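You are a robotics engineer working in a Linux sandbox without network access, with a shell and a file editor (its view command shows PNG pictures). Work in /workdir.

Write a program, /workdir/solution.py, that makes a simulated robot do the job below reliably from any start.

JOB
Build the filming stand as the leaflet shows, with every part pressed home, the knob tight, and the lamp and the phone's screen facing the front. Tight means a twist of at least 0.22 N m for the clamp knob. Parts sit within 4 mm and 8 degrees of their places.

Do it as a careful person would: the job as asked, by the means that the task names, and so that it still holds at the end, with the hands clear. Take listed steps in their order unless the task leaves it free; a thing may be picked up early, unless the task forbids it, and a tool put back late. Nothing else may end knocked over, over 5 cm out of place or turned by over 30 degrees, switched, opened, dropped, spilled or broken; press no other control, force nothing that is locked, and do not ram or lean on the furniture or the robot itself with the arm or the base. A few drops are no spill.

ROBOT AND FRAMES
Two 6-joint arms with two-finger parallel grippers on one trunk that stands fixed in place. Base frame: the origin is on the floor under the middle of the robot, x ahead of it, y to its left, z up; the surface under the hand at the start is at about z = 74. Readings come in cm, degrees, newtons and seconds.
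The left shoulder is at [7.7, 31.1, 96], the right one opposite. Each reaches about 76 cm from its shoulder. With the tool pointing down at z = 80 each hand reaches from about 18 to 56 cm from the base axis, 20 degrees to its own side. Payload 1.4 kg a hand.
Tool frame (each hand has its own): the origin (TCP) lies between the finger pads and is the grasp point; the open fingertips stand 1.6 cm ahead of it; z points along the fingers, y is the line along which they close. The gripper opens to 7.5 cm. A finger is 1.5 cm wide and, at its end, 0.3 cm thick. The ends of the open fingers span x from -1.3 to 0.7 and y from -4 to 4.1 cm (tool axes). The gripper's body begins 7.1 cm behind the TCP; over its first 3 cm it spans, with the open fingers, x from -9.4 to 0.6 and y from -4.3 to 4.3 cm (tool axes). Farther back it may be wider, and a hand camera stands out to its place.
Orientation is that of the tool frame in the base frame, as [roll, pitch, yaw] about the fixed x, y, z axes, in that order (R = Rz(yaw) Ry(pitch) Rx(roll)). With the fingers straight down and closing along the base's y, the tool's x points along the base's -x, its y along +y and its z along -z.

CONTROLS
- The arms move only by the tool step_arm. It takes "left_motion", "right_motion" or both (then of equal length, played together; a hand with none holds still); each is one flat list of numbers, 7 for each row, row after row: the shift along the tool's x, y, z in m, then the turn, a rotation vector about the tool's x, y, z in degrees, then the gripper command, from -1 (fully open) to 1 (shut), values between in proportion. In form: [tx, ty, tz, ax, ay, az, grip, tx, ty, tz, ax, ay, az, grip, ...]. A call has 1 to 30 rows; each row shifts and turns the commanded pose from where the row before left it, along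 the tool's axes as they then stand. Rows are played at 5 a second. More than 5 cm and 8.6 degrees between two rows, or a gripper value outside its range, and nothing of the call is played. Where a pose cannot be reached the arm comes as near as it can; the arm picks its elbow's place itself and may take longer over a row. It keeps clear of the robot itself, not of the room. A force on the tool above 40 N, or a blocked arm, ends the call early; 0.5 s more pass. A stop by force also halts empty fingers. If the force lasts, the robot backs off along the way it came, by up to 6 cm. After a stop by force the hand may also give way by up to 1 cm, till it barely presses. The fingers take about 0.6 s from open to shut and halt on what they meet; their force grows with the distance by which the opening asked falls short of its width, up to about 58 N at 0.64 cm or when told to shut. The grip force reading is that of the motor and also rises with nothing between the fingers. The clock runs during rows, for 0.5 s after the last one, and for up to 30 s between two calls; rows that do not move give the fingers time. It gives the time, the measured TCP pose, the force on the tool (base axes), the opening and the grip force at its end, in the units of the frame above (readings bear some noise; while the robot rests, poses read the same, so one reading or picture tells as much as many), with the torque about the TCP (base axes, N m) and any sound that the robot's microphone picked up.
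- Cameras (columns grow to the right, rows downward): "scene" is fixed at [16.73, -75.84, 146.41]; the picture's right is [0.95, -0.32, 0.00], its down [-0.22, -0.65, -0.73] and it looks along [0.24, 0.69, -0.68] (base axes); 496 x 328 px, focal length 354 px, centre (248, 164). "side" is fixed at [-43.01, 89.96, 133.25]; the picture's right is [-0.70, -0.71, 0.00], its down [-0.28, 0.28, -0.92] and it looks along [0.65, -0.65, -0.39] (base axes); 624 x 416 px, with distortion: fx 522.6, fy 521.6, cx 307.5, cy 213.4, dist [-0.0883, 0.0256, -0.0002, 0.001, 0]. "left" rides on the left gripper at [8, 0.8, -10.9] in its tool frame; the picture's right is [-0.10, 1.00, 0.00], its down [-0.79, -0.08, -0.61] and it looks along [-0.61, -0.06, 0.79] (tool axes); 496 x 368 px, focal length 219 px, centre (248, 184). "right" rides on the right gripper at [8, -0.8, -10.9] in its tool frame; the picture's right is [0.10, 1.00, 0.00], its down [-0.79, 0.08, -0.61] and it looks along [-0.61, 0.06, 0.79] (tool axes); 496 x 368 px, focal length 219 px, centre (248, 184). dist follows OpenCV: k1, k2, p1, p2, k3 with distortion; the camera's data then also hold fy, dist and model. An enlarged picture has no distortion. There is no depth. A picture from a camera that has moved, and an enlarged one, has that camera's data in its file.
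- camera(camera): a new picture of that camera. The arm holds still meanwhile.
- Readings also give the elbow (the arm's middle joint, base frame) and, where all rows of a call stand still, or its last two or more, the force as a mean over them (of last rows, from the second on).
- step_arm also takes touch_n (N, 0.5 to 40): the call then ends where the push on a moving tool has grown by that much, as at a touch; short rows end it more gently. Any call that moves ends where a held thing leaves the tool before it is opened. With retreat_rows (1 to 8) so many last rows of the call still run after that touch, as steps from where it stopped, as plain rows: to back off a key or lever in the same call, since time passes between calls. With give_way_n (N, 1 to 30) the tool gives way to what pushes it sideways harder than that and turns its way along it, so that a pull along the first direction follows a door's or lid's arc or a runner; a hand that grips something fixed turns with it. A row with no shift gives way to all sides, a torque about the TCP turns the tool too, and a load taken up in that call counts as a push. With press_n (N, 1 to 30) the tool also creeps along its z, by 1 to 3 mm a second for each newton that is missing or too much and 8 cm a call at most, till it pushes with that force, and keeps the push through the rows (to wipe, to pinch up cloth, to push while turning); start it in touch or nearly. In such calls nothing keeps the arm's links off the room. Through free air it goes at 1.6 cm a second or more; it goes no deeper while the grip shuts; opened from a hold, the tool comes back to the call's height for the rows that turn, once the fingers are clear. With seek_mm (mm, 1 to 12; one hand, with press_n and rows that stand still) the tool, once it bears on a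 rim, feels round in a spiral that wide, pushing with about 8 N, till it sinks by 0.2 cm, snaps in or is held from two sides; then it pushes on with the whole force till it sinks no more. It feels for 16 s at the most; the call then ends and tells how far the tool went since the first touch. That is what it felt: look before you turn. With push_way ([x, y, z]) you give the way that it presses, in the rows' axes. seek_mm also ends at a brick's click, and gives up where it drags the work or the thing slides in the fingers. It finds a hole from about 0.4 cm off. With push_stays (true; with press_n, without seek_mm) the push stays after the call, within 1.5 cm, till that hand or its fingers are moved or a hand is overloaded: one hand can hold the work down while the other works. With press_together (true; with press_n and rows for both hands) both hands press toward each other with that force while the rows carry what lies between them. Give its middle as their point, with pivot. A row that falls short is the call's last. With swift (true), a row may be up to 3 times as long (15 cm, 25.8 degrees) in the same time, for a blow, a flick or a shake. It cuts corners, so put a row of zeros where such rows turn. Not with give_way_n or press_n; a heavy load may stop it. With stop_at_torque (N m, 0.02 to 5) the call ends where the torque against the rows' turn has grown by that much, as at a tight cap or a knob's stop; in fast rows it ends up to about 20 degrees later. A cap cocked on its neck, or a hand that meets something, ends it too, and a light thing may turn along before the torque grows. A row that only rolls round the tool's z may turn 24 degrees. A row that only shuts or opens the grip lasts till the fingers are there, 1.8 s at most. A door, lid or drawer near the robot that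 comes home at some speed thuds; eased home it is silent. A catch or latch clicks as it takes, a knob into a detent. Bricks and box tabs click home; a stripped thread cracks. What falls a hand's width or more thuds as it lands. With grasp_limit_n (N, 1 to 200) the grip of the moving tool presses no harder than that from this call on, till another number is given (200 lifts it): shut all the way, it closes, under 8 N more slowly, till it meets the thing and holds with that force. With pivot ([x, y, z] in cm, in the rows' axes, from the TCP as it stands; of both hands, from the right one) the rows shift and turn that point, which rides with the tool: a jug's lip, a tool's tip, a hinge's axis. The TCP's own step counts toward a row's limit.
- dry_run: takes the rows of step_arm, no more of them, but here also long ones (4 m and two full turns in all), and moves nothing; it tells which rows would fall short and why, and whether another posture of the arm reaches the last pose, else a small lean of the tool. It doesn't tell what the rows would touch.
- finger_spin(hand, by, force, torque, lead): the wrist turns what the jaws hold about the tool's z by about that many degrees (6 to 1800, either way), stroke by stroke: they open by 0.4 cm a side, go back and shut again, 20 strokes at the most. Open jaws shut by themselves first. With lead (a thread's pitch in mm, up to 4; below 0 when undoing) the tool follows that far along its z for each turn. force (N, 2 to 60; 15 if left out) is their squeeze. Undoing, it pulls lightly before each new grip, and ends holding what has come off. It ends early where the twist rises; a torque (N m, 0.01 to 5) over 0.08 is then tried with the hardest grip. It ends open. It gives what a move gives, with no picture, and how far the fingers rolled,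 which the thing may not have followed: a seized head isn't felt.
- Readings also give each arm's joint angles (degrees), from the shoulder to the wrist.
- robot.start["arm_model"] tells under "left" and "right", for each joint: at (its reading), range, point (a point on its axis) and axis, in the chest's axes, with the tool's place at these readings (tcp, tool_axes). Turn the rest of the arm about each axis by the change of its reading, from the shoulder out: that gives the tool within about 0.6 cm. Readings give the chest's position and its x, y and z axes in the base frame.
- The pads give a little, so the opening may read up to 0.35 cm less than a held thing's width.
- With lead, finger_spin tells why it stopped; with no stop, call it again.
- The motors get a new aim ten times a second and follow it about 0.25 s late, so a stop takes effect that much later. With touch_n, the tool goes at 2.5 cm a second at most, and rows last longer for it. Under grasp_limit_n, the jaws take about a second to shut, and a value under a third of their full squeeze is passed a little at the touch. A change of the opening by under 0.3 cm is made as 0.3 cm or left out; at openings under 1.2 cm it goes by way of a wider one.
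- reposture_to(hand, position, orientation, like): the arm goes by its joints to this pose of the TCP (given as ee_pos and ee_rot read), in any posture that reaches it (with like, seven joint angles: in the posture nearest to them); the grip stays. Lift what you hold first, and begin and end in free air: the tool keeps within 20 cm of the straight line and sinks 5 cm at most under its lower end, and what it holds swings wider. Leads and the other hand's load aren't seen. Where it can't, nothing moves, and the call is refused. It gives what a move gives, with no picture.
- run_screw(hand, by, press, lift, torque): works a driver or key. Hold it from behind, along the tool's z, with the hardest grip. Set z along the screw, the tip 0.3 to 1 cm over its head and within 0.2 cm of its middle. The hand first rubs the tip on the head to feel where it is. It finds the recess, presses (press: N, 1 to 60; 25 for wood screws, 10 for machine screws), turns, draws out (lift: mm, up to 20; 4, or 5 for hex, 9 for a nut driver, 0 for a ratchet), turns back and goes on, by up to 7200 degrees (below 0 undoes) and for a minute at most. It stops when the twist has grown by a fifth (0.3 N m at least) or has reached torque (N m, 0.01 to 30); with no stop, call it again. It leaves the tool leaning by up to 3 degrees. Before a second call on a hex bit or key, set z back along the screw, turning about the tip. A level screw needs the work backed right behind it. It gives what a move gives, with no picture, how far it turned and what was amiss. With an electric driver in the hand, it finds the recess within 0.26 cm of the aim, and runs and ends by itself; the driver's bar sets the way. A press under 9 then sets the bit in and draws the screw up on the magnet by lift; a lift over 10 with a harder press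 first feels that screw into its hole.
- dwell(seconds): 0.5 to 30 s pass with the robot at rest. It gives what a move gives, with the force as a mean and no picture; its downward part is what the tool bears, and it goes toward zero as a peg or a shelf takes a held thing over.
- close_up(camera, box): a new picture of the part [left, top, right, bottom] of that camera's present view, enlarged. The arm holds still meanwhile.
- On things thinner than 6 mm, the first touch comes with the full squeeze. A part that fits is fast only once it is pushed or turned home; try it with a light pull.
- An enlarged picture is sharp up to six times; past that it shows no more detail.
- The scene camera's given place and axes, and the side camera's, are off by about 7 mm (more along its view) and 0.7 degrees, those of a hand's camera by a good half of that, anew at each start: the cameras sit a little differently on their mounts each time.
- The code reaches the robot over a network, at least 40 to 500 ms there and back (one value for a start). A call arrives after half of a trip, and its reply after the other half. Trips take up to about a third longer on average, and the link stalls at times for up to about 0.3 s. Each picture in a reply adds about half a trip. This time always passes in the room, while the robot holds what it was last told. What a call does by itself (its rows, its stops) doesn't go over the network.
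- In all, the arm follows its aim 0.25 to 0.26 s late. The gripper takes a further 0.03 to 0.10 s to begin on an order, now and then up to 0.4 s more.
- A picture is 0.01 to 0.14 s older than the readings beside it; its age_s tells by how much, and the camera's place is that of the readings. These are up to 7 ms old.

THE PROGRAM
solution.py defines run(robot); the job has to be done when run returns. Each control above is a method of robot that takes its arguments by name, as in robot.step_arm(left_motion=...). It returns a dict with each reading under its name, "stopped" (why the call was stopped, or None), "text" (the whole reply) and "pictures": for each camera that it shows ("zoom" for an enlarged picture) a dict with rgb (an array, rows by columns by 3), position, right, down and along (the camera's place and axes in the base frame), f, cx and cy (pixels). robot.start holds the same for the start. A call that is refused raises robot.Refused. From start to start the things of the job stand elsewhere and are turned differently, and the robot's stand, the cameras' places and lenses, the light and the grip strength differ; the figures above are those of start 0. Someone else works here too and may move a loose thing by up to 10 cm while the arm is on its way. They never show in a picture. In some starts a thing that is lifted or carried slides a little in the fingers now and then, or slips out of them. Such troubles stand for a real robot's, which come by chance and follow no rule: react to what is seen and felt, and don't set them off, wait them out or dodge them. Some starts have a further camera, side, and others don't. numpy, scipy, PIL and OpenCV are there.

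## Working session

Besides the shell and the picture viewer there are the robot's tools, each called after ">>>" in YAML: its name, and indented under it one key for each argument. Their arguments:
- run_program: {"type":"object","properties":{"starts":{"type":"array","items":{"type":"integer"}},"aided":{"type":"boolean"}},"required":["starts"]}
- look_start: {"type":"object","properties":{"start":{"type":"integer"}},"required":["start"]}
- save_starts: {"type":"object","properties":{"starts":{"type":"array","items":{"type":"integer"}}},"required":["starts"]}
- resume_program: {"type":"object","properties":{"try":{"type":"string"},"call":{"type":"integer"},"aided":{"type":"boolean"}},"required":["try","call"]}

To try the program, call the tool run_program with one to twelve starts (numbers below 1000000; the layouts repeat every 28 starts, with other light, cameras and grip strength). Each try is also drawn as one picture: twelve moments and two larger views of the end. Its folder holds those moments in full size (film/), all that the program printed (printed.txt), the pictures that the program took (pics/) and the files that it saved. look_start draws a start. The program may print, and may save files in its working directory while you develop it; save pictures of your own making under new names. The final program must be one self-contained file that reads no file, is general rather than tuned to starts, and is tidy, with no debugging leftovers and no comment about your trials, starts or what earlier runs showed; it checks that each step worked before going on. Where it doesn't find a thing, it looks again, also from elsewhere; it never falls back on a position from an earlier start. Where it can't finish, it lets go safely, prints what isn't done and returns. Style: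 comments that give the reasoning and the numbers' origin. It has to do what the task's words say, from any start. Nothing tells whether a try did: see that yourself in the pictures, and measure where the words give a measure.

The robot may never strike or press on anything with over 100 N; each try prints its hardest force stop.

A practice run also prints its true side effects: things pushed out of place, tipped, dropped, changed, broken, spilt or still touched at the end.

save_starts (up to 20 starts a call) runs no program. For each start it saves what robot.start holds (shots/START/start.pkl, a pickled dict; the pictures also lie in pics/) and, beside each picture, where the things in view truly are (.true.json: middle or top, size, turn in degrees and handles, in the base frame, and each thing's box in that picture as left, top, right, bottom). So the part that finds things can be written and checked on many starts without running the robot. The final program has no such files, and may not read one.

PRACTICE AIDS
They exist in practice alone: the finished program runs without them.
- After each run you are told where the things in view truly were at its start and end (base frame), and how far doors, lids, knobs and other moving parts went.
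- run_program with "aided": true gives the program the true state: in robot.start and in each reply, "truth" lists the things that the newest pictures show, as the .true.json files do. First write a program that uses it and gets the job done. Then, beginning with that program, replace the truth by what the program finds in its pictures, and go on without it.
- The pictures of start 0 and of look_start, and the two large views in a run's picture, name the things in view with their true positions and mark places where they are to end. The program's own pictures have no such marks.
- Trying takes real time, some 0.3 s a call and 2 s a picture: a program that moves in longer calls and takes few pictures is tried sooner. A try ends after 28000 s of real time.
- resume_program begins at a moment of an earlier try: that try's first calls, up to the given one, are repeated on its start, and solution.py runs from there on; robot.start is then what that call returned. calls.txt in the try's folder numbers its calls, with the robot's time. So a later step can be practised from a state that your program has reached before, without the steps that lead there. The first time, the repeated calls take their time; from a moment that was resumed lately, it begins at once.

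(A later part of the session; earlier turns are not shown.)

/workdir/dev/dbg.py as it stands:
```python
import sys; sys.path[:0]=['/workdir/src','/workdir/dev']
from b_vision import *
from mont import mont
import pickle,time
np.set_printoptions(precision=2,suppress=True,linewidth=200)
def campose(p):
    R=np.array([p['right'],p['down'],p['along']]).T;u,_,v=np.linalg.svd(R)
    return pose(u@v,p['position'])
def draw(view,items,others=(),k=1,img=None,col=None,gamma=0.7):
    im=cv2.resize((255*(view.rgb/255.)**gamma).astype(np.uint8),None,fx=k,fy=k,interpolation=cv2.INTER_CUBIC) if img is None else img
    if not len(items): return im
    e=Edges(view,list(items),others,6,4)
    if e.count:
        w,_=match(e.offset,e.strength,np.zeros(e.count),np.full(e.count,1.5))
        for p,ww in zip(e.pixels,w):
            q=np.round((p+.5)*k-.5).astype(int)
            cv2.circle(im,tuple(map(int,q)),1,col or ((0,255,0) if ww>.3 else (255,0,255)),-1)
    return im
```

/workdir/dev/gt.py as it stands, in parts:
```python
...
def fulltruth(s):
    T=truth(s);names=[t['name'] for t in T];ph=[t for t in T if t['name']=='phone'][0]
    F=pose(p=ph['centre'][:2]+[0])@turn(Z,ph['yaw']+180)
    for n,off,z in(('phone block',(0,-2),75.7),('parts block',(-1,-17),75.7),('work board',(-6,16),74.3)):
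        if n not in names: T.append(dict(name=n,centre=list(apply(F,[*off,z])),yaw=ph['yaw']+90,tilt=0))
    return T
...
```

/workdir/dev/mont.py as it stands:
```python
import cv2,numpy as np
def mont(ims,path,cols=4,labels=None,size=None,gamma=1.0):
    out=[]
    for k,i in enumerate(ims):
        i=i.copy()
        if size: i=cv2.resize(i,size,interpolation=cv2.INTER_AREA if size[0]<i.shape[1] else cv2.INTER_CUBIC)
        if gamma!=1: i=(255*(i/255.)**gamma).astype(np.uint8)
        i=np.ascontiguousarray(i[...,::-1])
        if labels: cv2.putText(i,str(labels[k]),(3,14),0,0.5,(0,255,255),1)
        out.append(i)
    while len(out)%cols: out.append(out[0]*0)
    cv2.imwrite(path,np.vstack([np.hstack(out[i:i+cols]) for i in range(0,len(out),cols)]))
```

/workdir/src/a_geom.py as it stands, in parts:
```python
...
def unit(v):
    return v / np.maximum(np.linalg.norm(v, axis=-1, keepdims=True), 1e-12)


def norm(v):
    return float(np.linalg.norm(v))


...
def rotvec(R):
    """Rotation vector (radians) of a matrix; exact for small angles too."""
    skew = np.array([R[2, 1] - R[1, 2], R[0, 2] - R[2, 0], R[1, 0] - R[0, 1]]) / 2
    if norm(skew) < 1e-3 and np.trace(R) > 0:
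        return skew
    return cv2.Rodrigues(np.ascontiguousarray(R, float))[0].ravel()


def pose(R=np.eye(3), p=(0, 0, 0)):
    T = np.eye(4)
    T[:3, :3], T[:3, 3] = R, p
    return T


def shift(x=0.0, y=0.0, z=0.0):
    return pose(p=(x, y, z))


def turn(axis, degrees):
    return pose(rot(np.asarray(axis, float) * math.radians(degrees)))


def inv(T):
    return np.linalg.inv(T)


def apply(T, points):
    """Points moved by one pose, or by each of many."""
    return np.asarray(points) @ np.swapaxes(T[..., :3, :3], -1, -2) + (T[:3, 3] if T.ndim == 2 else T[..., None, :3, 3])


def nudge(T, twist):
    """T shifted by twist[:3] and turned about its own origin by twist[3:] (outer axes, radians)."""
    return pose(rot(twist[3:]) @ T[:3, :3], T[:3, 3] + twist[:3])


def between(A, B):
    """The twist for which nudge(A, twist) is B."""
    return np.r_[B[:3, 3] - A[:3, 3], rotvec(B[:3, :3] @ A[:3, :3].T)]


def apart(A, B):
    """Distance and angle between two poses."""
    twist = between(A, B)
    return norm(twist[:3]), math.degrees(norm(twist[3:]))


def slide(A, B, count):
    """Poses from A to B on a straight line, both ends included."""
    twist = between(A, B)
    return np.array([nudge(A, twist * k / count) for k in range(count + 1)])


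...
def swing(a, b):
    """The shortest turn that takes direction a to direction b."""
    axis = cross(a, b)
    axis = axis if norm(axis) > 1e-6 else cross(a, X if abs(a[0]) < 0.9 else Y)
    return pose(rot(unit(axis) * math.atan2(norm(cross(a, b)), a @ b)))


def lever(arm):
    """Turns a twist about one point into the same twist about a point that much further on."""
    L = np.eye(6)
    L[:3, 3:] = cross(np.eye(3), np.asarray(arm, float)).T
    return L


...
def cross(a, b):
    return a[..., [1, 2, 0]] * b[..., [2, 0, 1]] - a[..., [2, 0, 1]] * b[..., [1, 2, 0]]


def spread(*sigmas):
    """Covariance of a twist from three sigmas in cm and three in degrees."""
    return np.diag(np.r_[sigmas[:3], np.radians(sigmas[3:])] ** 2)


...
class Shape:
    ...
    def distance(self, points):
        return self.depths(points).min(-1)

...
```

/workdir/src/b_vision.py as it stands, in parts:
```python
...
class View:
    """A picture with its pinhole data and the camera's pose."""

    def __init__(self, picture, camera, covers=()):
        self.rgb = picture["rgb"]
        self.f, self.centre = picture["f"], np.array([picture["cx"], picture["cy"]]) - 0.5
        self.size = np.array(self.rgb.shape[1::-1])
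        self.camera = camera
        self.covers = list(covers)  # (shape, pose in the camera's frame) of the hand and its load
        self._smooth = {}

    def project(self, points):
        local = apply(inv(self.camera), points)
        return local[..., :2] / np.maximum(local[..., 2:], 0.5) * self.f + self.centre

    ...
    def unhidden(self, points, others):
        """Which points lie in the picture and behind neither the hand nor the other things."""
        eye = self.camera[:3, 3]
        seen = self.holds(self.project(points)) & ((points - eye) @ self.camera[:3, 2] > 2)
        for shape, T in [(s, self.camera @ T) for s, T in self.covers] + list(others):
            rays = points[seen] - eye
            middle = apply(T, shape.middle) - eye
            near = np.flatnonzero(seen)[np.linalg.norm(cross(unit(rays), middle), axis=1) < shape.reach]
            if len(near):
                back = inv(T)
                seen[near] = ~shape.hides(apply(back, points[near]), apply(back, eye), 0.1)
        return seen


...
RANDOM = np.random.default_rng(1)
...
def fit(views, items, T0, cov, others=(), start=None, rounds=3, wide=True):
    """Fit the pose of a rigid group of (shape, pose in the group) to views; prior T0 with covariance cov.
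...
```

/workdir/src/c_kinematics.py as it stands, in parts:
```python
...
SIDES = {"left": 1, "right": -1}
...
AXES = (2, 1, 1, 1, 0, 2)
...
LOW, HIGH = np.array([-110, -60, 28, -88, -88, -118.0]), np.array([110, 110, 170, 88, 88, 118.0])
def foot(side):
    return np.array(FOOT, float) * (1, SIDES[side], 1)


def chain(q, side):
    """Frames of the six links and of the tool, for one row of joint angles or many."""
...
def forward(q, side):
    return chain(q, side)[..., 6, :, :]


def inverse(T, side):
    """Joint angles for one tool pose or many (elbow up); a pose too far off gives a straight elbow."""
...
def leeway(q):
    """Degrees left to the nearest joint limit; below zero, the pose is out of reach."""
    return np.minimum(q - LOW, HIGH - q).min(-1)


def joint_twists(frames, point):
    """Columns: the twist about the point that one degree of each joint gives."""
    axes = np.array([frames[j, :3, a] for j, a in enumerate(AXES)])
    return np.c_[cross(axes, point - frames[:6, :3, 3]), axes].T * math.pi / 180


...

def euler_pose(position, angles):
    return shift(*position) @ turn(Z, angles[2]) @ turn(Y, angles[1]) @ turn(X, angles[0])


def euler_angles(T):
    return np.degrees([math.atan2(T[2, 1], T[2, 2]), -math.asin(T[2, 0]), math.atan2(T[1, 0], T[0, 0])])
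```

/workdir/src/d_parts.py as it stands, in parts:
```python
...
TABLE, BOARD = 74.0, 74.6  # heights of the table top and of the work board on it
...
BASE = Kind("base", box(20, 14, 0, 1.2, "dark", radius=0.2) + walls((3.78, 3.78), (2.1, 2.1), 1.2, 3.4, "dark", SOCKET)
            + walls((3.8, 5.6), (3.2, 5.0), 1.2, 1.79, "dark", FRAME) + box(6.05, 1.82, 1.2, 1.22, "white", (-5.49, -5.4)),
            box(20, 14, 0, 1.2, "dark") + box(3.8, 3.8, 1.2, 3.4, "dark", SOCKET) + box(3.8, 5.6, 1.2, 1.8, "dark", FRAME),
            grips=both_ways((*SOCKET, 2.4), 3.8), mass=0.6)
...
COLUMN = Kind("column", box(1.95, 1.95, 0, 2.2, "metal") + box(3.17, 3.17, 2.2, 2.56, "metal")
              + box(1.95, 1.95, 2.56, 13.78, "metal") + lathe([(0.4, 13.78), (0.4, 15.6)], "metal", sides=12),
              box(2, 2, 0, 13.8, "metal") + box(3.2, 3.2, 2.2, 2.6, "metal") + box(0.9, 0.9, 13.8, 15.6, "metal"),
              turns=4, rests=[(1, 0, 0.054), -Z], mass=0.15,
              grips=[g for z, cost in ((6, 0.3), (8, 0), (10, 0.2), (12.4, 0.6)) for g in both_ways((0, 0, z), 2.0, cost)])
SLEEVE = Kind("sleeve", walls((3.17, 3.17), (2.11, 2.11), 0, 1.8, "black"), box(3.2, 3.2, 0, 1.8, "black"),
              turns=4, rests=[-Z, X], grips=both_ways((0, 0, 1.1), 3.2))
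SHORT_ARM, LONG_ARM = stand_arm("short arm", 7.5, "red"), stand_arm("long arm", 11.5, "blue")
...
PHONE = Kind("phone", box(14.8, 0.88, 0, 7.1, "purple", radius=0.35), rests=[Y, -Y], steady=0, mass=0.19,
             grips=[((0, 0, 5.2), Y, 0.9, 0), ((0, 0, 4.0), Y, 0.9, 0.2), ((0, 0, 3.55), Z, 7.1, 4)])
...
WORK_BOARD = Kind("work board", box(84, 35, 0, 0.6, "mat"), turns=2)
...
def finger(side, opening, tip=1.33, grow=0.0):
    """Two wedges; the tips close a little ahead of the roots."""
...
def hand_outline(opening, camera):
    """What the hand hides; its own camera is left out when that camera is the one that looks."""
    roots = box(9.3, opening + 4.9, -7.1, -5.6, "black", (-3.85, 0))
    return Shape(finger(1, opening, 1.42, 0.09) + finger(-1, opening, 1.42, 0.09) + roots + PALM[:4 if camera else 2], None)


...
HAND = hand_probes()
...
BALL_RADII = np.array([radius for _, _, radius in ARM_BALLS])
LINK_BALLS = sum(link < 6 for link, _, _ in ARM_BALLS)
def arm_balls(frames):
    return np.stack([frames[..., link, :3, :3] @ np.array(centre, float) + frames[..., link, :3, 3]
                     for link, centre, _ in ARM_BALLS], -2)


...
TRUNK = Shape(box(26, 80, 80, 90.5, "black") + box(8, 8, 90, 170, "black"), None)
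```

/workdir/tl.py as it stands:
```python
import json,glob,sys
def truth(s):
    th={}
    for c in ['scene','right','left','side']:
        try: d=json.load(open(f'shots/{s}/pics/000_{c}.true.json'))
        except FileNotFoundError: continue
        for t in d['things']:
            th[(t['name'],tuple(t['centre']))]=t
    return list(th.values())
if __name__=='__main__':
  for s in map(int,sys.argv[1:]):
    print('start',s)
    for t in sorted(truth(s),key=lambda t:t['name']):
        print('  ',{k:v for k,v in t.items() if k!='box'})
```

```bash
cd /workdir; cat dev/t4.py | cut -c1-220; cat > /tmp/m.py <<'E'
from dbg import *
from d_parts import *
M={'left':[],'right':[]}
for s in range(28):
    st=pickle.load(open(f'shots/{s}/start.pkl','rb'))
    for h in M:
        M[h].append(inv(euler_pose(st[h+'_ee_pos'],st[h+'_ee_rot']))@campose(st['pictures'][h]))
np.set_printoptions(precision=4)
for h in M:
    print(np.mean(M[h],0),np.std(M[h],0)[:3].max(0),np.degrees(rotvec(np.mean(M[h],0)[:3,:3])))
p=st['pictures']['left'];print({k:v for k,v in p.items() if k!='rgb'});print([k for k in st]);print(len(HAND),[ (k.name,len(k.probes)) for k in (BASE,SLEEVE,PHONE,COLUMN,LONG_ARM)])
print({k:v for k,v in st['pictures']['side'].items() if k!='rgb'})
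E
./py /tmp/m.py
```

```text
from t3 import *
PP=(6,30,96,2,26.4,-6,24.5,7.4,4.4,16.6)
def frames(q,h):
    T=shift(6,30*(1 if h=='left' else -1),96);F=[]
    for ax,a,nxt in zip((Z,Y,Y,Y,X,Z),q,(shift(2),shift(0,0,26.4),shift(-6,0,24.5),shift(0,0,7.4),np.eye(4),shift(4.4,0,16.6))):
        T=T@turn(ax,a);F.append((T,T[:3,:3]@ax));T=T@nxt
    return F,T
def tw(p,a,at): return np.r_[np.cross(a,at-p),a]
def regress(e,terms):
    h=e['h'];q=myq(e['read'],h);F,T=frames(q,h);at=e['piv'];cols=[];sig=[];names=[]
    qc=e['qc'];sgn=np.tanh((qc-q)/0.15)
    coms=[(apply(F[1][0],[0,0,13]),1.3),(apply(F[2][0],[-5,0,12]),1.0),(apply(F[3][0],[0,0,6]),.5),(apply(T,[-3,0,-12]),.9)]
    tau=[sum(m*np.cross(c-F[j][0][:3,3],[0,0,-.0981])@F[j][1] for k,(c,m) in enumerate(coms) if k+1>=min(j,4)) for j in range(6)]
    for j,(Tj,a) in enumerate(F):
        t=tw(Tj[:3,3],a,at)/57.3
        cols.append(t);sig.append(2);names.append(f'o{j+1}')
        if 'g' in terms and j: cols.append(t*tau[j]);sig.append(.3 if j<3 else 1);names.append(f'g{j+1}')
        if 'b' in terms: cols.append(t*sgn[j]);sig.append(.2);names.append(f'b{j+1}')
        if 's' in terms:
            for fn in(np.sin,np.cos): cols.append(t*fn(np.radians(q[j])));sig.append(1);names.append(f'{fn.__name__[0]}{j+1}')
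        if 's2' in terms:
            for fn in(np.sin,np.cos): cols.append(t*fn(2*np.radians(q[j])));sig.append(.5);names.append(f'{fn.__name__[0]}2_{j+1}')
        if 'l' in terms:
            for k in range(3): cols.append(np.r_[Tj[:3,k],0,0,0]);sig.append(.2);names.append(f'l{j+1}{"xyz"[k]}')
        if 'a' in terms:
            for k in range(3):
                if abs(Tj[:3,k]@a)<.5: cols.append(tw(Tj[:3,3],Tj[:3,k],at)/57.3);sig.append(.4);names.append(f'a{j+1}{"xyz"[k]}')
    for k in range(3):
        cols+=[np.r_[T[:3,k],0,0,0],tw(apply(T,[8,0,-11]),T[:3,k],at)/57.3,np.r_[np.eye(3)[k],0,0,0],tw(F[0][0][:3,3],np.eye(3)[k],at)/57.3]
        sig+=[.15,.3,.3,.4];names+=[n+'xyz'[k] for n in('tp','tr','bp','br')]
    return np.array(cols).T,np.array(sig),names
def ik(T,h):
    W=apply(T,[-4.4,0,-16.6])-[6,30*(1 if h=='left' else -1),96];t1=math.atan2(W[1],W[0]);R=turn(Z,-math.degrees(t1))[:3,:3]@T[:3,:3]
    t5=-math.asin(R[1,2]);t6=math.atan2(R[1,0],R[1,1]);ph=math.atan2(R[0,2],R[2,2])%(2*math.pi)
    r=math.hypot(*W[:2])-2-7.4*math.sin(ph);z=W[2]-7.4*math.cos(ph);L=math.hypot(6,24.5)
    e=math.acos(np.clip((r*r+z*z-26.4**2-L*L)/(2*26.4*L),-1,1));t2=math.atan2(r,z)-math.atan2(L*math.sin(e),26.4+L*math.cos(e));t3=e+math.atan2(6,24.5)
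    return np.degrees([t1,t2,t3,ph-t2-t3,t5,t6])
if __name__=='__main__':
 for s in (12,19):
  for h in('left','right'):
    E=[e for e in D if e['s']==s and e['h']==h and e['f']>.55 and e['n']>150]
    for e in E:
        e['piv']=apply(e['cam'],[0,-4,20]);e['qc']=ik(e['C'],h)
        Dm=e['cam']@inv(e['R']@e['M']);e['y']=np.r_[apply(Dm,e['piv'])-e['piv'],rotvec(Dm[:3,:3])]
    print(s,h,len(E),'sd of localisation',np.median([np.sqrt(np.diag(e['cov'])) for e in E],0)*[1,1,1,57,57,57])
    for terms in([],['b'],['g','b'],['g','b','s'],['g','b','l'],['g','b','a'],['g','b','l','a'],['g','b','l','a','s'],['g','b','l','a','s','s2']):
        A=[regress(e,terms) for e in E];sig=A[0][1];names=A[0][2]
        Wt=[np.linalg.inv(np.linalg.cholesky(4*e['cov']+spread(.05,.05,.05,.1,.1,.1))) for e in E]
        w=np.ones(len(E))
        for it in range(5):
            H=np.diag(sig**-2.)+sum(k*(W@a[0]).T@(W@a[0]) for k,W,a in zip(w,Wt,A));x=np.linalg.solve(H,sum(k*(W@a[0]).T@(W@e['y']) for k,W,a,e in zip(w,Wt,A,E)))
            r=np.array([e['y']-a[0]@x for e,a in zip(E,A)]);m=np.array([norm(W@v) for W,v in zip(Wt,r)]);w=1/(1+(m/(2*np.median(m)))**4)
        print('  ',''.join(terms).ljust(9),1.48*np.median(np.abs(r),0)*[1,1,1,57,57,57],round(np.median(m),2))
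        if terms==['g','b','l','a']: print('     ',' '.join(f'{n}={v:.2f}' for n,v,sd in zip(names,x,np.sqrt(np.diag(np.linalg.inv(H)))) if abs(v)>1.5*sd or n[0] in 'gb' and n[1] in '123456'))
[[ -0.0975  -0.7867  -0.6095   8.0098]
 [  0.9952  -0.0772  -0.0596   0.7756]
 [ -0.0001  -0.6124   0.7905 -10.944 ]
 [  0.       0.       0.       1.    ]] [0.0013 0.0012 0.0011 0.0463] [-28.4682 -31.3818  91.7639]
[[  0.0976  -0.7869  -0.6093   8.0123]
 [  0.9952   0.0772   0.0597  -0.7703]
 [  0.0001  -0.6123   0.7907 -11.019 ]
 [  0.       0.       0.       1.    ]] [0.0013 0.0012 0.0011 0.0774] [-30.5736 -27.7302  81.0899]
{'position': array([ 18.36,   7.33, 107.65]), 'right': array([ 0.1097,  0.9939, -0.0134]), 'down': array([ 0.7866, -0.0785,  0.6125]), 'along': array([ 0.6076, -0.0777, -0.7904]), 'f': 219.4, 'cx': 248.0, 'cy': 184.0, 'age_s': 0.042}
['stopped', 'text', 't', 'left_ee_pos', 'left_ee_rot', 'left_ft_force', 'left_ft_torque', 'left_width', 'left_gripper_force', 'left_joint angles', 'left_elbow', 'right_ee_pos', 'right_ee_rot', 'right_ft_force', 'right_ft_torque', 'right_width', 'right_gripper_force', 'right_joint angles', 'right_elbow', 'chest position', 'chest axes', 'pictures', 'arm_model']
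367 [('base', 399), ('sleeve', 146), ('phone', 349), ('column', 235), ('long arm', 225)]
{'position': array([ 13.53, 107.65, 129.81]), 'right': array([-0.9611, -0.2763,  0.    ]), 'down': array([-0.0973,  0.3384, -0.936 ]), 'along': array([ 0.2586, -0.8995, -0.3521]), 'f': 522.6, 'cx': 307.5, 'cy': 213.4, 'fy': 521.6, 'dist': array([-0.0883,  0.0256, -0.0002,  0.001 ,  0.    ]), 'model': 'radial', 'age_s': 0.048}
```

```bash
cd /workdir; python3 - <<'E'
import re
s=open('src/c_kinematics.py').read()
a=s.index('def joint_twists');b=s.index('def euler_pose')
s=s[:a]+'''def joint_axes(frames):
    return np.stack([frames[..., j, :3, axis] for j, axis in enumerate(AXES)], -2)


def joint_twists(frames, point):
    """Columns: the twist about the point that one degree of each joint gives."""
    axes = joint_axes(frames)
    return np.c_[cross(axes, point - frames[:6, :3, 3]), axes].T * math.pi / 180


def torques(frames, point, force):
    """N m on each joint from a force (N) at a point."""
    return (joint_axes(frames) * cross(point[..., None, :] - frames[..., :6, :3, 3], np.asarray(force, float))).sum(-1) / 100


def gravity_torques(frames, load=0.0):
    """N m on each joint, from rough link masses (link, centre, kg) and a load at the TCP."""
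    masses = [(1, (0, 0, 13), 1.3), (2, (-5, 0, 12), 1.0), (3, (0, 0, 6), 0.5), (6, (-3, 0, -12), 0.9), (6, (0, 0, 0), load)]
    return sum(torques(frames, frames[..., link, :3, :] @ np.r_[centre, 1], -9.81 * mass * Z) * (np.arange(6) <= link)
               for link, centre, mass in masses)


'''+s[b:]
open('src/c_kinematics.py','w').write(s)
s=open('src/b_vision.py').read()
s=s.replace('''    def __init__(self, picture, camera, covers=()):''','''    def __init__(self, picture, camera, covers=(), balls=()):''')
s=s.replace('''        self._smooth = {}
''','''        self.balls = balls          # (centre, radius) of the arms' links
        self._smooth = {}
''')
s=s.replace('''        for shape, T in [(s, self.camera @ T) for s, T in self.covers] + list(others):''','''        for centre, radius in self.balls:
            seen &= ((np.linalg.norm(cross(unit(points - eye), centre - eye), axis=1) > radius)
                     | ((points - eye) @ (centre - eye) < (centre - eye) @ (centre - eye)))
        for shape, T in [(s, self.camera @ T) for s, T in self.covers] + list(others):''')
open('src/b_vision.py','w').write(s)
E
cat > src/e_belief.py <<'E'
from d_parts import *

# --------------------------------------------------------------------------------------
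# What is known, and how well. The arms read some degrees off and the cameras sit askew, so
# one Kalman filter holds their errors together with the places of all things. Each picture
# then corrects whichever of them is most in doubt.
# --------------------------------------------------------------------------------------
class Belief:
    def __init__(self):
        self.x, self.P = np.zeros(0), np.zeros((0, 0))

    def add(self, cov):
        """New variables; returns their slot."""
        slot = slice(len(self.x), len(self.x) + len(cov))
        self.x, self.P = np.pad(self.x, (0, len(cov))), np.pad(self.P, (0, len(cov)))
        self.P[slot, slot] = cov
        return slot

    def zeros(self):
        return np.zeros((6, len(self.x)))

    def covariance(self, H):
        return H @ self.P @ H.T

    def define(self, slot, H, noise):
        """Let a slot's error be H times the present errors, plus some noise."""
        shared, own = H @ self.P, self.covariance(H) + noise
        self.x[slot], self.P[slot], self.P[:, slot] = 0, shared, shared.T
        self.P[slot, slot] = own

    def fade(self, slot, keep, cov):
        """Let a slot forget part of its value and tend back to its first covariance."""
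        self.x[slot] *= keep
        self.P[slot] *= keep
        self.P[:, slot] *= keep
        self.P[slot, slot] += (1 - keep ** 2) * cov

    def update(self, H, information, evidence, floor):
        """Take in a measurement of H x in information form; it is never trusted beyond the floor."""
        gain = self.P @ H.T @ inv(np.eye(len(H)) + information @ (self.covariance(H) + floor))
        self.x += gain @ evidence
        self.P -= gain @ information @ H @ self.P
        self.P = (self.P + self.P.T) / 2


def turned(T):
    """Carries a twist from a frame's own axes to its parent's."""
    return np.kron(np.eye(2), T[:3, :3])


class Room:
    """The parent of all frames that ride on nothing."""

    def __init__(self):
        self.belief, self.T = Belief(), np.eye(4)

    def jacobian(self, point):
        return self.belief.zeros()


class Frame:
    """A pose in a parent frame, known but for a small twist."""

    def __init__(self, parent, local, cov):
        self.belief, self.parent, self.anchor = parent.belief, parent, local
        self.slot = self.belief.add(cov)

    @property
    def local(self):
        return nudge(self.anchor, self.belief.x[self.slot])

    @property
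    def T(self):
        return self.parent.T @ self.local

    def jacobian(self, point):
        """The twist about a point in the room that each of the filter's variables gives this frame."""
        H = self.parent.jacobian(point)
        H[:, self.slot] += lever(point - self.T[:3, 3]) @ turned(self.parent.T)
        return H

    def reset(self, parent, local, cov):
        """Start anew from a pose in a parent frame."""
        self.parent, self.anchor = parent, local
        self.belief.define(self.slot, self.belief.zeros(), cov)

    def hand_to(self, parent):
        """Ride on another frame from now on, from the same pose and with the same doubts."""
        T = self.T
        H = turned(parent.T).T @ (self.jacobian(T[:3, 3]) - parent.jacobian(T[:3, 3]))
        self.belief.define(self.slot, H, 0)
        self.parent, self.anchor = parent, inv(parent.T) @ T

    def loosen(self, cov):
        """It may have moved in its parent frame by this much."""
        self.belief.P[self.slot, self.slot] += cov


class Thing(Frame):
    def __init__(self, kind, parent, local, cov):
        super().__init__(parent, local, cov)
        self.kind, self.name = kind, kind.name

    @property
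    def middle(self):
        return apply(self.T, self.kind.shape.middle)
E
cat > src/f_arm.py <<'E'
from e_belief import *

# --------------------------------------------------------------------------------------
# One arm. Its joints are springs with dry friction, so it is commanded joint by joint: a
# moving joint is led by its friction, and a force is asked for as a stretch of the springs.
# The figures are per joint, measured by moving the arm to and fro and pressing on the table.
# --------------------------------------------------------------------------------------
FRICTION = np.array([0.55, 1.08, 0.98, 0.9, 0.8, 0.95])  # degrees of stretch at which a joint slips
SAG = np.array([0, 0.12, 0.05, 0.1, 0.07, 0])            # the middle of that band
STIFFNESS = np.radians([80, 80, 80, 10, 10, 10])         # N m for each degree of stretch
FLEX = np.array([0, 0.05, 0.02, 0.5, 0.7, 0.45])         # unread degrees for each N m of load
BACKLASH = np.array([0.16, 0.06, 0.02, 0.045, 0.05, 0.04])
WOBBLE = np.eye(6) * 0.1 ** 2                            # what these leave unexplained
WIDEST = 7.5


class Trouble(Exception):
    """A step did not go as planned."""


def camera_pose(picture):
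    u, _, v = np.linalg.svd(np.array([picture["right"], picture["down"], picture["along"]]).T)
    return pose(u @ v, picture["position"])


class Arm:
    """Also the frame of its tool. Joint angles are always those that the motors read."""

    def __init__(self, robot, side, room):
        self.robot, self.side, self.belief = robot, side, room.belief
        self.offsets = self.belief.add(np.diag([0.4, 0.5, 0.5, 2.5, 1.0, 1.8]) ** 2)
        self.flex = self.belief.add(np.diag(0.3 * FLEX + 0.01) ** 2)
        self.wobble = self.belief.add(WOBBLE)
        self.root = Frame(room, shift(*foot(side)), spread(1.0, 0.3, 0.4, 0.4, 0.7, 0.1))
        self.load, self.opening, self.slack = None, WIDEST, np.zeros(6)
        self.q = inverse(self._read_pose(robot.start), side)
        self.take(robot.start)
        self.mount = inv(self._read_pose(robot.start)) @ camera_pose(robot.start["pictures"][side])
        self.eye = Frame(self, self.mount, spread(0.4, 0.3, 0.45, 0.3, 0.3, 0.3))
        self.aim = None  # the commanded joint angles, while they are known

    # ---- where the arm truly is

    def _weight(self, q):
        return gravity_torques(chain(q, self.side), self.load.kind.mass if self.load else 0.0)

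    def _error(self, q):
        x = self.belief.x
        return x[self.offsets] + x[self.wobble] + (FLEX + x[self.flex]) * self._weight(q) - self.slack

    def frames(self, q):
        return self.root.T @ shift(*-foot(self.side)) @ chain(q + self._error(q), self.side)

    def joints(self, T):
        """The readings at which the tool truly has this pose (or each of many)."""
        q = inverse(shift(*foot(self.side)) @ inv(self.root.T) @ T, self.side)
        return q - self._error(q)

    @property
    def T(self):
        key = self.q.tobytes(), self.slack.tobytes(), self.belief.x[:self.root.slot.stop].tobytes(), self.load
        if getattr(self, "_key", None) != key:
            self._key, self._frames = key, self.frames(self.q)
        return self._frames[6]

    def jacobian(self, point):
        H, J = self.root.jacobian(point), joint_twists(self.frames(self.q), point)
        H[:, self.offsets], H[:, self.wobble], H[:, self.flex] = J, J, J * self._weight(self.q)
        return H

    # ---- readings

    def _read_pose(self, reply):
        return euler_pose(reply[self.side + "_ee_pos"], reply[self.side + "_ee_rot"])

    def take(self, reply, way=()):
        self.reply, self.width = reply, reply[self.side + "_width"]
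        self.moved_to(self._read_pose(reply), way)

    def moved_to(self, read_pose, way=()):
        """Note new readings; the way there tells on which side of its backlash each joint lies."""
        q = inverse(read_pose, self.side)
        self.slack = np.clip(self.slack + q - self.q, -BACKLASH, BACKLASH)
        for passed in way:
            self.slack = np.where(np.abs(q - passed) > 0.8, BACKLASH * np.sign(q - passed), self.slack)
        self.belief.fade(self.wobble, math.exp(-norm(q - self.q) / 40), WOBBLE)
        self.q = q

    # ---- commands

    def resync(self):
        """Make the command known again, and free of any push, by commanding the pose that is read."""
        T = forward(self.rest(self.q), self.side)
        try:
            self.take(self.robot.reposture_to(hand=self.side, position=T[:3, 3].tolist(), orientation=euler_angles(T).tolist()))
            self.aim = inverse(T, self.side)
        except self.robot.Refused:
            self.aim = self.rest(self.q)

    def rest(self, q, force=(0, 0, 0)):
        """The command under which the arm stays at q, bears its load and exerts a force at the TCP."""
        frames = chain(q, self.side)
        weight = 9.81 * self.load.kind.mass if self.load else 0.0
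        return q + SAG + torques(frames, frames[..., 6, :3, 3], np.asarray(force) + weight * Z) / STIFFNESS

    def play(self, aims, **options):
        """Command these joint angles, one row each. False if the robot stopped short."""
        if self.aim is None:
            self.resync()
        poses = forward(np.vstack([self.aim, aims]), self.side)
        steps = []
        for A, B in zip(poses, poses[1:]):
            far, angle = apart(A, B)
            between_rows = slide(A, B, max(1, math.ceil(max(far / 4.8, angle / 8.3))))
            steps += list(inv(between_rows[:-1]) @ between_rows[1:])
        grip = 1 - 2 * self.opening / WIDEST
        rows = [[*D[:3, 3] / 100, *np.degrees(rotvec(D[:3, :3])), grip] for D in steps]
        way = [self.q] + list(aims[:-3])
        for first in range(0, len(rows), 30):
            reply = self.robot.step_arm(**{self.side + "_motion": np.ravel(rows[first:first + 30]).tolist()}, **options)
            self.take(reply, way if first + 30 >= len(rows) else ())
            if reply["stopped"] or any("out of reach" in key for key in reply):
                self.aim = None
                return False
        self.aim = None if "press_n" in options else np.array(aims[-1])
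        return True

    def follow(self, way, speed=1.0, force=(0, 0, 0), **options):
        """Go through joint waypoints, easing in and out; at speed 1 a row is 3.5 cm or 6 degrees."""
        way = np.vstack([self.q, way])
        poses = forward(way, self.side)
        lengths = [max(far / 3.5, angle / 6, np.abs(b - a).max() / 6) + 1e-6
                   for a, b, A, B in zip(way, way[1:], poses, poses[1:]) for far, angle in [apart(A, B)]]
        marks, stops = np.r_[0, np.cumsum(lengths)], [0.0]
        while stops[-1] < marks[-1]:
            done = stops[-1]
            stops.append(done + min(speed, 0.25 + 0.6 * done, 0.08 + 0.4 * (marks[-1] - done)))
        Q = np.array([np.interp(stops, marks, joint) for joint in way.T]).T
        # A joint is led only while it has further to go than its shortest slip.
        pace = np.diff(Q, axis=0)
        lead = 0.8 * FRICTION * np.sign(pace) * (np.abs(pace) > 0.01) * (np.ptp(Q, axis=0) > 0.25)
        return self.play(self.rest(Q[1:], force) + lead, **options)

    def line(self, T, speed=0.4, **options):
        """Take the tool to a pose on a straight line."""
        return self.follow(self.joints(slide(self.T, T, 1 + int(apart(self.T, T)[0]))[1:]), speed, **options)

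    def settle(self, T, point, allowed, tries=6):
        """Bring the tool to a pose. allowed: the covariance of a harmless error about the point.

        A joint slips by no less than 0.3 degrees and stops some 0.12 degrees from its aim, so
        each try moves only those few joints that promise the smallest error.
        """
        weights = inv(np.linalg.cholesky(allowed))
        boost = np.zeros(6)
        for _ in range(tries + 1):
            error = weights @ lever(point - self.T[:3, 3]) @ between(self.T, T)
            if norm(error) < 1 or _ == tries:
                break
            J = weights @ joint_twists(self.frames(self.q), point)
            best = norm(error) ** 2, np.zeros(6)
            for chosen in map(np.array, itertools.product((0, 1), repeat=6)):
                step = np.linalg.solve((J * chosen).T @ (J * chosen) + 0.01 * np.eye(6), (J * chosen).T @ error)
                step = np.sign(step) * np.maximum(np.abs(step), 0.3) * chosen
                left = norm(J @ step - error) ** 2 + ((0.12 * J * chosen) ** 2).sum()
                best = min(best, (left, step), key=lambda option: option[0])
            step, before = best[1], self.q
            if not step.any():
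                break
            self.play([self.rest(self.q + step) + np.sign(step) * (0.8 * FRICTION + boost)] * 2)
            boost = np.where((step != 0) & (np.abs(self.q - before) < 0.1), boost + 0.15, 0)
        return norm(error)

    def grip(self, opening, squeeze=200):
        self.opening = float(np.clip(opening, 0, WIDEST))
        return self.play([self.rest(self.q)], grasp_limit_n=squeeze)
E
cat > src/g_bench.py <<'E'
from f_arm import *

# --------------------------------------------------------------------------------------
# The workplace as a whole: looking at things, and finding a free way among them.
# --------------------------------------------------------------------------------------
class Bench:
    def __init__(self, robot):
        self.robot, self.room, self.things = robot, Room(), []
        self.belief = self.room.belief
        self.arms = {side: Arm(robot, side, self.room) for side in SIDES}
        self.lenses = robot.start["pictures"]
        self.eyes = {name: self.arms[name].eye if name in SIDES else
                     Frame(self.room, camera_pose(picture), spread(0.8, 0.8, 0.8, 0.6, 0.6, 0.6))
                     for name, picture in self.lenses.items()}

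    def add(self, kind, T, cov):
        self.things.append(Thing(kind, self.room, T, cov))
        return self.things[-1]

    def other(self, arm):
        return next(a for a in self.arms.values() if a is not arm)

    # ---- looking

    def view(self, name, picture):
        """Wrap a picture with its camera and with what the robot hides in it."""
        arm = self.arms.get(name)
        if arm:
            arm.moved_to(camera_pose(picture) @ inv(arm.mount))
        covers = [(hand_outline(round(a.width, 1), a is not arm), inv(self.eyes[name].T) @ a.T) for a in self.arms.values()]
        balls = [ball for a in self.arms.values() if a is not arm
                 for ball in zip(arm_balls(a.frames(a.q))[:LINK_BALLS], BALL_RADII)]
        view = View(picture, self.eyes[name].T, covers, balls)
        view.eye = self.eyes[name]
        return view

    def picture(self, name, points=None, margin=1.0):
        """A new picture, enlarged round some points with a margin in cm."""
        lens = View(self.lenses[name], self.eyes[name].T)
        if points is None:
            half, middle = lens.size / 2, lens.size / 2
        else:
            pixels = np.clip(lens.project(points), 0, lens.size)
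            near = max(np.linalg.norm(points - lens.camera[:3, 3], axis=1).min(), 5)
            half = np.ptp(pixels, axis=0) / 2 + margin * lens.f / near
            # An enlarged picture is sharp up to six times.
            half = lens.size / 2 * np.clip((half / (lens.size / 2)).max(), 1 / 6, 1)
            middle = np.clip((pixels.min(0) + pixels.max(0)) / 2, half, lens.size - half)
        corners = [int(round(v)) for v in (*(middle - half), *(middle + half))]
        return self.view(name, self.robot.close_up(camera=name, box=corners)["pictures"]["zoom"])

    def hiders(self, *but):
        return [(t.kind.body, t.T) for t in self.things if t not in but and t.kind is not WORK_BOARD]

    def observe(self, view, thing, least=0.35):
        """Fit a thing in a view and, if enough of its edges are there, believe it. Returns the fit."""
        T, view.camera = thing.T, view.eye.T
        H = thing.jacobian(T[:3, 3]) - view.eye.jacobian(T[:3, 3])
        # However sharp the picture, the shapes and the lens are true to 0.15 mm across, 0.4 % in range.
        sight = thing.middle - view.camera[:3, 3]
        floor = spread(0.015, 0.015, 0.015, 0.15, 0.15, 0.15)
        floor[:3, :3] += 0.004 ** 2 * np.outer(sight, sight)
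        prior = self.belief.covariance(H) + floor
        others = [(t.kind.shape, t.T) for t in self.things if t is not thing and t.kind is not WORK_BOARD]
        result = fit([view], [(thing.kind.shape, np.eye(4))], T, prior, others)
        if result.support >= least:
            self.belief.update(H, result.information, (result.information + inv(prior)) @ between(T, result.T), floor)
        return result

    def calibrate_eye(self, arm):
        """Find where the hand's camera truly sits, from the fingers in its picture."""
        fingers = Shape(finger(1, arm.width) + finger(-1, arm.width))
        view = self.picture(arm.side, apply(arm.T, fingers.corners[fingers.corners[:, 2] > -2]), 1.5)
        view.covers = []
        T = arm.T
        H = arm.jacobian(T[:3, 3]) - arm.eye.jacobian(T[:3, 3])
        floor = spread(0.03, 0.02, 0.05, 0.3, 0.3, 0.3)
        prior = self.belief.covariance(H) + floor
        result = fit([view], [(fingers, np.eye(4))], T, prior)
        if result.support > 0.4:
            self.belief.update(H, result.information, (result.information + inv(prior)) @ between(T, result.T), floor)
        return result

    # ---- clearance

    def obstacles(self, *but):
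        return [(t.kind.body, t.T) for t in self.things if t not in but and not isinstance(t.parent, Arm)]

    def gaps(self, points, radii, obstacles):
        """For each row of balls: the least distance to the table and the obstacles, up to 4 cm."""
        gap = np.minimum((points[..., 2] - radii - TABLE).min(-1), 4.0)
        low, high = points.min(-2), points.max(-2)
        for shape, T in obstacles:
            corners = apply(T, shape.corners)
            lower, upper = corners.min(0) - 4 - radii.max(), corners.max(0) + 4 + radii.max()
            rows = np.flatnonzero(((high > lower) & (low < upper)).all(-1))
            row, ball = np.nonzero(((points[rows] > lower) & (points[rows] < upper)).all(-1))
            if len(row):
                np.minimum.at(gap, rows[row], shape.distance(apply(inv(T), points[rows[row], ball])) - radii[ball])
        return gap

    def hand_gaps(self, tools, opening, obstacles):
        probes = HAND[:, :3] + np.outer(HAND[:, 4], Y) * opening / 2
        return self.gaps(apply(tools, probes), HAND[:, 3], obstacles)

    def thing_gaps(self, kind, poses, obstacles):
        return self.gaps(apply(poses, kind.probes), np.zeros(len(kind.probes)), obstacles)

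    def arm_gaps(self, arm, frames, obstacles, other=True):
        """The links against the things, and the whole arm against the trunk and the other arm."""
        balls = arm_balls(frames)
        gap = np.minimum(self.gaps(balls[:, :LINK_BALLS], BALL_RADII[:LINK_BALLS], obstacles),
                         (TRUNK.distance(balls[:, 4:]) - BALL_RADII[4:]).min(-1))
        if other:
            theirs = arm_balls(self.other(arm).frames(self.other(arm).q))
            apart_by = np.linalg.norm(balls[:, :, None] - theirs, axis=-1) - BALL_RADII[:, None] - BALL_RADII
            gap = np.minimum(gap, apart_by.min((1, 2)) - 3)
        return gap

    def clearance(self, arm, Q):
        frames, obstacles = arm.frames(Q), self.obstacles()
        gap = np.minimum(self.arm_gaps(arm, frames, obstacles), self.hand_gaps(frames[:, 6], max(arm.width, arm.opening), obstacles))
        if arm.load:
            gap = np.minimum(gap, self.thing_gaps(arm.load.kind, frames[:, 6] @ arm.load.local, obstacles))
        return gap

    # ---- going places

    def route(self, arm, goal):
        """Joint waypoints to the goal that keep 2 cm clear, or near the ends as clear as these are."""
        ends = np.array([arm.q, goal])
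        tools, end_gaps = arm.frames(ends)[:, 6], self.clearance(arm, ends)

        def lifted(end, height):
            return np.clip(arm.joints(shift(z=max(0, height - tools[end, 2, 3])) @ tools[end]), LOW + 1, HIGH - 1)

        def candidates():
            yield []
            for rise in (3, 6, 9, 13, 17, 22):
                height = tools[:, 2, 3].min() + rise
                yield [lifted(0, height), lifted(1, height)]
            for rise in (2, 5, 9):
                height = tools[:, 2, 3].max() + rise
                yield [lifted(0, height), lifted(1, height)]
            for attempt in range(120):
                up = [lifted(end, tools[end, 2, 3] + RANDOM.uniform(0, 14)) for end in (0, 1)]
                via = (up[0] + up[1]) / 2 + (RANDOM.normal(size=6) * (8, 8, 10, 15, 10, 25) - (0, 8, 5, 0, 0, 0)) * (0.4 + attempt / 70)
                yield [up[0], np.clip(via, LOW + 1, HIGH - 1), up[1]]

        best = -np.inf, None
        for vias in candidates():
            way = np.array([arm.q, *vias, goal])
            marks = np.r_[0, np.cumsum(np.abs(np.diff(way, axis=0)) @ (0.7, 0.6, 0.6, 0.4, 0.3, 0.15) + 1e-6)]
            stops = np.linspace(0, marks[-1], 3 + int(marks[-1] / 2))
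            Q = np.array([np.interp(stops, marks, joint) for joint in way.T]).T
            needed = np.minimum(2.0, np.minimum(end_gaps[0] + 0.08 * stops, end_gaps[1] + 0.08 * stops[::-1]) - 0.25)
            spare = (self.clearance(arm, Q) - needed).min()
            if spare >= 0:
                return Q[1:]
            best = max(best, (spare, Q[1:]), key=lambda option: option[0])
        if best[0] < -1.0:
            raise Trouble(f"no free way for the {arm.side} arm")
        return best[1]

    def go(self, arm, T, speed=1.0):
        goal = arm.joints(T)
        if leeway(goal) < -1:
            raise Trouble(f"out of the {arm.side} arm's reach")
        if not arm.follow(self.route(arm, goal), speed):
            raise Trouble(f"the {arm.side} arm was stopped on its way")

    def park(self, arm):
        """Out to the arm's own side, where it is in the way of neither the other arm nor the cameras."""
        T = shift(*foot(arm.side)) @ turn(Z, 50 * SIDES[arm.side]) @ shift(24, 0, 4) @ turn(Y, 180)
        if apart(arm.T, T)[0] > 4:
            self.go(arm, T)
E
./py -c "import g_bench"
```

```text
(no output)
```

```bash
cd /workdir; cat > src/h_plan.py <<'E'
from g_bench import *

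# --------------------------------------------------------------------------------------
# Choosing a grasp that serves both where a thing lies and where it is to go.
# --------------------------------------------------------------------------------------
BACK = 4.0  # the hand comes in and leaves along its fingers from this far


@functools.lru_cache(None)
def grasps(kind):
    """Tool poses in the thing's frame at which only the pads touch it, with their widths and costs."""
    found = []
    for (middle, axis, width, cost), way, angle in itertools.product(kind.grips, (1, -1), np.arange(0, 360, 7.5)):
        G = shift(*middle) @ swing(Y, way * axis) @ turn(Y, angle) @ shift(z=-PAD)
        probes = HAND[:, :3] + np.outer(HAND[:, 4], Y) * (width / 2 + 0.15)
        points = apply(G @ np.array([shift(z=z) for z in (0.3, -1, -2.5)]), probes)
        if (kind.body.distance(points) - HAND[:, 3]).min() > 0:
            found.append((G, width, cost))
    return tuple(np.array(column) for column in zip(*found))


class Goal:
    """A pose in a parent frame, which the thing comes down to from rise above it.

    mates: what it slides on or into. short: how far above its place it may be let go.
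    """

    def __init__(self, parent, local, rise, mates=(), short=0.0):
        self.parent, self.local, self.rise, self.mates, self.short = parent, local, rise, list(mates), short

    @property
    def T(self):
        return self.parent.T @ self.local


class Plan:
    def __init__(self, cost, arm, grasp, width, opening, symmetry=np.eye(4), short=0.0):
        self.cost, self.arm, self.grasp, self.width = cost, arm, grasp, width
        self.opening, self.symmetry, self.short = opening, symmetry, short


class Planner:
    def __init__(self, bench):
        self.bench = bench

    @staticmethod
    def strain(arm, tools, rise):
        """The cost of working at each tool pose: infinite out of reach, more near the limits and aslant."""
        room = np.min([leeway(arm.joints(T)) for T in (tools, tools @ shift(z=-BACK), shift(z=rise) @ tools)], 0)
        slant = np.degrees(np.arccos(np.clip(-tools[..., 2, 2], -1, 1)))
        return np.where((room > 1.5) & (slant < 100), 5 / np.maximum(room, 1.5) + (slant / 40) ** 2, np.inf)

    def free(self, arm, tools, opening, obstacles):
        """The hand's clearance along some tool poses; the links need a centimetre more."""
        return min(self.bench.hand_gaps(tools, opening, obstacles).min(),
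                   self.bench.arm_gaps(arm, arm.frames(arm.joints(tools)), obstacles, False).min() - 1)

    def pick_cost(self, arm, tool, width, obstacles):
        """What the closeness of other things adds to a grasp's cost, and the opening to come in with."""
        way = tool @ np.array([shift(z=-back) for back in (0, 1.3, 2.6, BACK)])
        options = []
        for spare in (1.2, 0.6):
            opening = min(WIDEST, width + 2 * spare)
            gap = min(self.free(arm, way, opening, obstacles), self.free(arm, way[:1], width, obstacles))
            options.append((0.25 / (gap + 0.05) + 0.3 / spare if gap > 0.1 else np.inf, opening))
        return min(options)

    def place_cost(self, arm, tool, width, goal, obstacles):
        """The same for setting it down, and how far short of its place the thing must be let go."""
        for short in np.arange(0, goal.short + 0.01, 1.0):
            way = np.array([shift(z=z) @ tool for z in np.linspace(short, goal.rise, 2 + int(goal.rise / 2))]
                           + [shift(z=short) @ tool @ shift(z=-back) for back in (BACK / 2, BACK)])
            gap = min(self.free(arm, way, width, obstacles), self.free(arm, way[[0, -2, -1]], width + 1, obstacles))
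            if gap > 0.12:
                return 0.25 / (gap + 0.05) + short, short
        return np.inf, 0.0

    def direct(self, thing, start, goal, limit=np.inf, lift=3.0):
        """The cheapest way to take a thing from a pose to a goal in one grasp, or None."""
        G, widths, costs = grasps(thing.kind)
        obstacles, options = self.bench.obstacles(thing), []
        for arm in self.bench.arms.values():
            first = costs + self.strain(arm, start @ G, lift)
            usable = np.flatnonzero(np.isfinite(first))
            total = first[usable] + self.strain(arm, (goal.T @ thing.kind.symmetries)[:, None] @ G[usable], goal.rise)
            options += [(total[s, i], arm, usable[i], s) for s, i in zip(*np.nonzero(total < limit))]
        picks, best = {}, None
        for cost, arm, i, s in sorted(options, key=lambda option: option[0]):
            if cost + 0.6 >= limit:
                break
            if (arm, i) not in picks:
                picks[arm, i] = self.pick_cost(arm, start @ G[i], widths[i], obstacles)
            cost += picks[arm, i][0]
            if cost < limit:
                more, short = self.place_cost(arm, goal.T @ thing.kind.symmetries[s] @ G[i], widths[i], goal, obstacles)
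                if cost + more < limit:
                    limit, best = cost + more, Plan(cost + more, arm, G[i], widths[i], picks[arm, i][1], thing.kind.symmetries[s], short)
        return best


def stand_goals(base, parts):
    """The leaflet: each part in its order, with where it goes. Pegs go 1.4 cm into the arms' heads."""
    column = parts["column"]
    goals = {"remote": Goal(base, shift(*FRAME, 1.2), 1.2, [base]), "column": Goal(base, shift(*SOCKET, 1.2), 2.8, [base])}
    for k, (name, direction) in enumerate((("short arm", 180), ("long arm", 0), ("medium arm", -90))):
        # On the column: a collar up to 2.6 cm, then sleeves of 1.8 and hubs of 2 cm; its stud ends at 15.6.
        z = 2.6 + 3.8 * k
        goals[f"sleeve {k + 1}"] = Goal(base, shift(*SOCKET, 1.2 + z), 16.2 - z, [column], max(0, 9 - z))
        goals[name] = Goal(base, shift(*SOCKET, 3.0 + z) @ turn(Z, direction), 14.4 - z, [column], max(0, 7 - z))
    goals["knob"] = Goal(base, shift(*SOCKET, 15.2), 2.2, [column])
    return goals
E
cat > dev/offline.py <<'E'
from dbg import *
from h_plan import *
from gt import fulltruth
NAMES={'stand base':BASE,'spacer sleeve':SLEEVE,'short stand arm':SHORT_ARM,'long stand arm':LONG_ARM,'medium stand arm':MEDIUM_ARM,'shutter remote':REMOTE,'square column':COLUMN,'clamp knob':KNOB,'microphone':MICROPHONE,'foam windscreen':WINDSCREEN,'video lamp':LAMP,'phone cradle':CRADLE,'phone':PHONE,'phone block':PHONE_BLOCK,'parts block':PARTS_BLOCK,'work board':WORK_BOARD}
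def candidates(t):
    k=NAMES[t['name']];c=pose(p=t['centre']);m=pose(p=-k.shape.middle)
    extra={'medium stand arm':-90,'short stand arm':180}.get(t['name'],0)
    if t['tilt']<1: return [c@turn(Z,t['yaw']+extra)@m]
    if t['tilt']<20: return [c@turn(Z,t['yaw'])@turn(a,t['tilt'])@turn(Z,extra)@m for a in (X,-X,Y,-Y)]
    return [c@turn(Z,t['yaw']+j*90)@turn(Y,t['tilt'])@turn(Z,r)@m for j in range(4) for r in ((90,270) if k in(LAMP,CRADLE) else (0,))]
class Fake:
    class Refused(Exception): pass
    def __init__(s,n): s.start=pickle.load(open(f'/workdir/shots/{n}/start.pkl','rb'))
E
cat > /tmp/a.py <<'E'
from offline import *
import json
for s in range(28):
    T=fulltruth(s);o=[]
    for t in T:
        if t['name'] in('stand base','work board'): o.append((t['name'][:5],np.round(t['centre'][:2]).astype(int).tolist(),round(t['yaw'])))
    names=[t['name'] for t in T]
    print(s,o,len(T),[n for n in NAMES if n not in names],names.count('spacer sleeve'))
print(json.load(open('shots/0/pics/000_scene.true.json'))['things'][:3])
for k in (BASE,SLEEVE,COLUMN,KNOB,PHONE,LAMP,CRADLE):
    t=time.time();print(k.name,len(grasps(k)[0]),time.time()-t)
E
./py /tmp/a.py
```

```text
0 [('stand', [41, 4], -88), ('work ', [41, 4], -88)] 18 [] 3
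1 [('stand', [53, 4], 3), ('work ', [50, 1], -89)] 18 [] 3
2 [('stand', [55, 8], 165), ('work ', [46, 10], -91)] 18 [] 3
3 [('stand', [52, 10], 90), ('work ', [50, 3], -90)] 18 [] 3
4 [('stand', [46, 10], 5), ('work ', [53, 6], 270)] 18 [] 3
5 [('stand', [59, 2], 95), ('work ', [46, 1], -90)] 18 [] 3
6 [('stand', [57, 4], -13), ('work ', [50, 7], -89)] 18 [] 3
7 [('stand', [36, 3], -88), ('work ', [35, 3], -88)] 18 [] 3
8 [('stand', [45, 6], -91), ('work ', [45, 6], 269)] 18 [] 3
9 [('stand', [47, 1], 21), ('work ', [51, 1], 269)] 18 [] 3
10 [('stand', [46, 1], -90), ('work ', [46, 1], 270)] 18 [] 3
11 [('stand', [36, -9], -90), ('work ', [36, -9], -90)] 18 [] 3
12 [('stand', [52, 2], -87), ('work ', [42, 4], -87)] 18 [] 3
13 [('stand', [41, -2], -89), ('work ', [41, -2], -89)] 18 [] 3
14 [('stand', [45, -3], -90), ('work ', [45, -3], -90)] 18 [] 3
15 [('stand', [47, 4], 1), ('work ', [46, 1], 270)] 18 [] 3
16 [('stand', [53, 5], 93), ('work ', [45, 6], -90)] 18 [] 3
17 [('stand', [53, 11], 126), ('work ', [50, 8], -91)] 18 [] 3
18 [('stand', [46, 2], -92), ('work ', [46, 2], 268)] 18 [] 3
19 [('stand', [29, -8], -177), ('work ', [35, -6], -90)] 18 [] 3
20 [('stand', [48, -13], -87), ('work ', [47, -16], -89)] 18 [] 3
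21 [('stand', [53, 4], 74), ('work ', [51, 4], -88)] 18 [] 3
22 [('stand', [46, -16], -168), ('work ', [45, -12], -90)] 18 [] 3
23 [('stand', [50, 12], 16), ('work ', [45, 6], -91)] 18 [] 3
24 [('stand', [46, -3], -90), ('work ', [46, -3], -90)] 18 [] 3
25 [('stand', [45, -8], 178), ('work ', [46, -3], -91)] 18 [] 3
26 [('stand', [52, -1], -178), ('work ', [50, 2], -91)] 18 [] 3
27 [('stand', [46, -5], -174), ('work ', [45, -11], 269)] 18 [] 3
[{'name': 'stand base', 'centre': [41.2, 4.0, 76.3], 'size': [20.0, 14.0, 3.4], 'yaw': -88.0, 'tilt': 0, 'foot_top_z': [74.6, 78.0], 'box': [205, 119, 269, 170]}, {'name': 'spacer sleeve', 'centre': [30.7, 17.4, 75.5], 'size': [3.2, 3.2, 1.8], 'yaw': 132.0, 'tilt': 0, 'foot_top_z': [74.6, 76.4], 'box': [186, 118, 200, 130]}, {'name': 'short stand arm', 'centre': [42.8, 33.6, 75.6], 'size': [10.4, 3.4, 2.0], 'yaw': 75.0, 'tilt': 0, 'foot_top_z': [74.6, 76.6]}]
base 18 0.041921377182006836
sleeve 192 0.0238800048828125
column 416 0.16077327728271484
clamp knob 1152 0.14484405517578125
phone 86 0.0354006290435791
lamp 232 0.08133625984191895
cradle 304 0.12314295768737793
```

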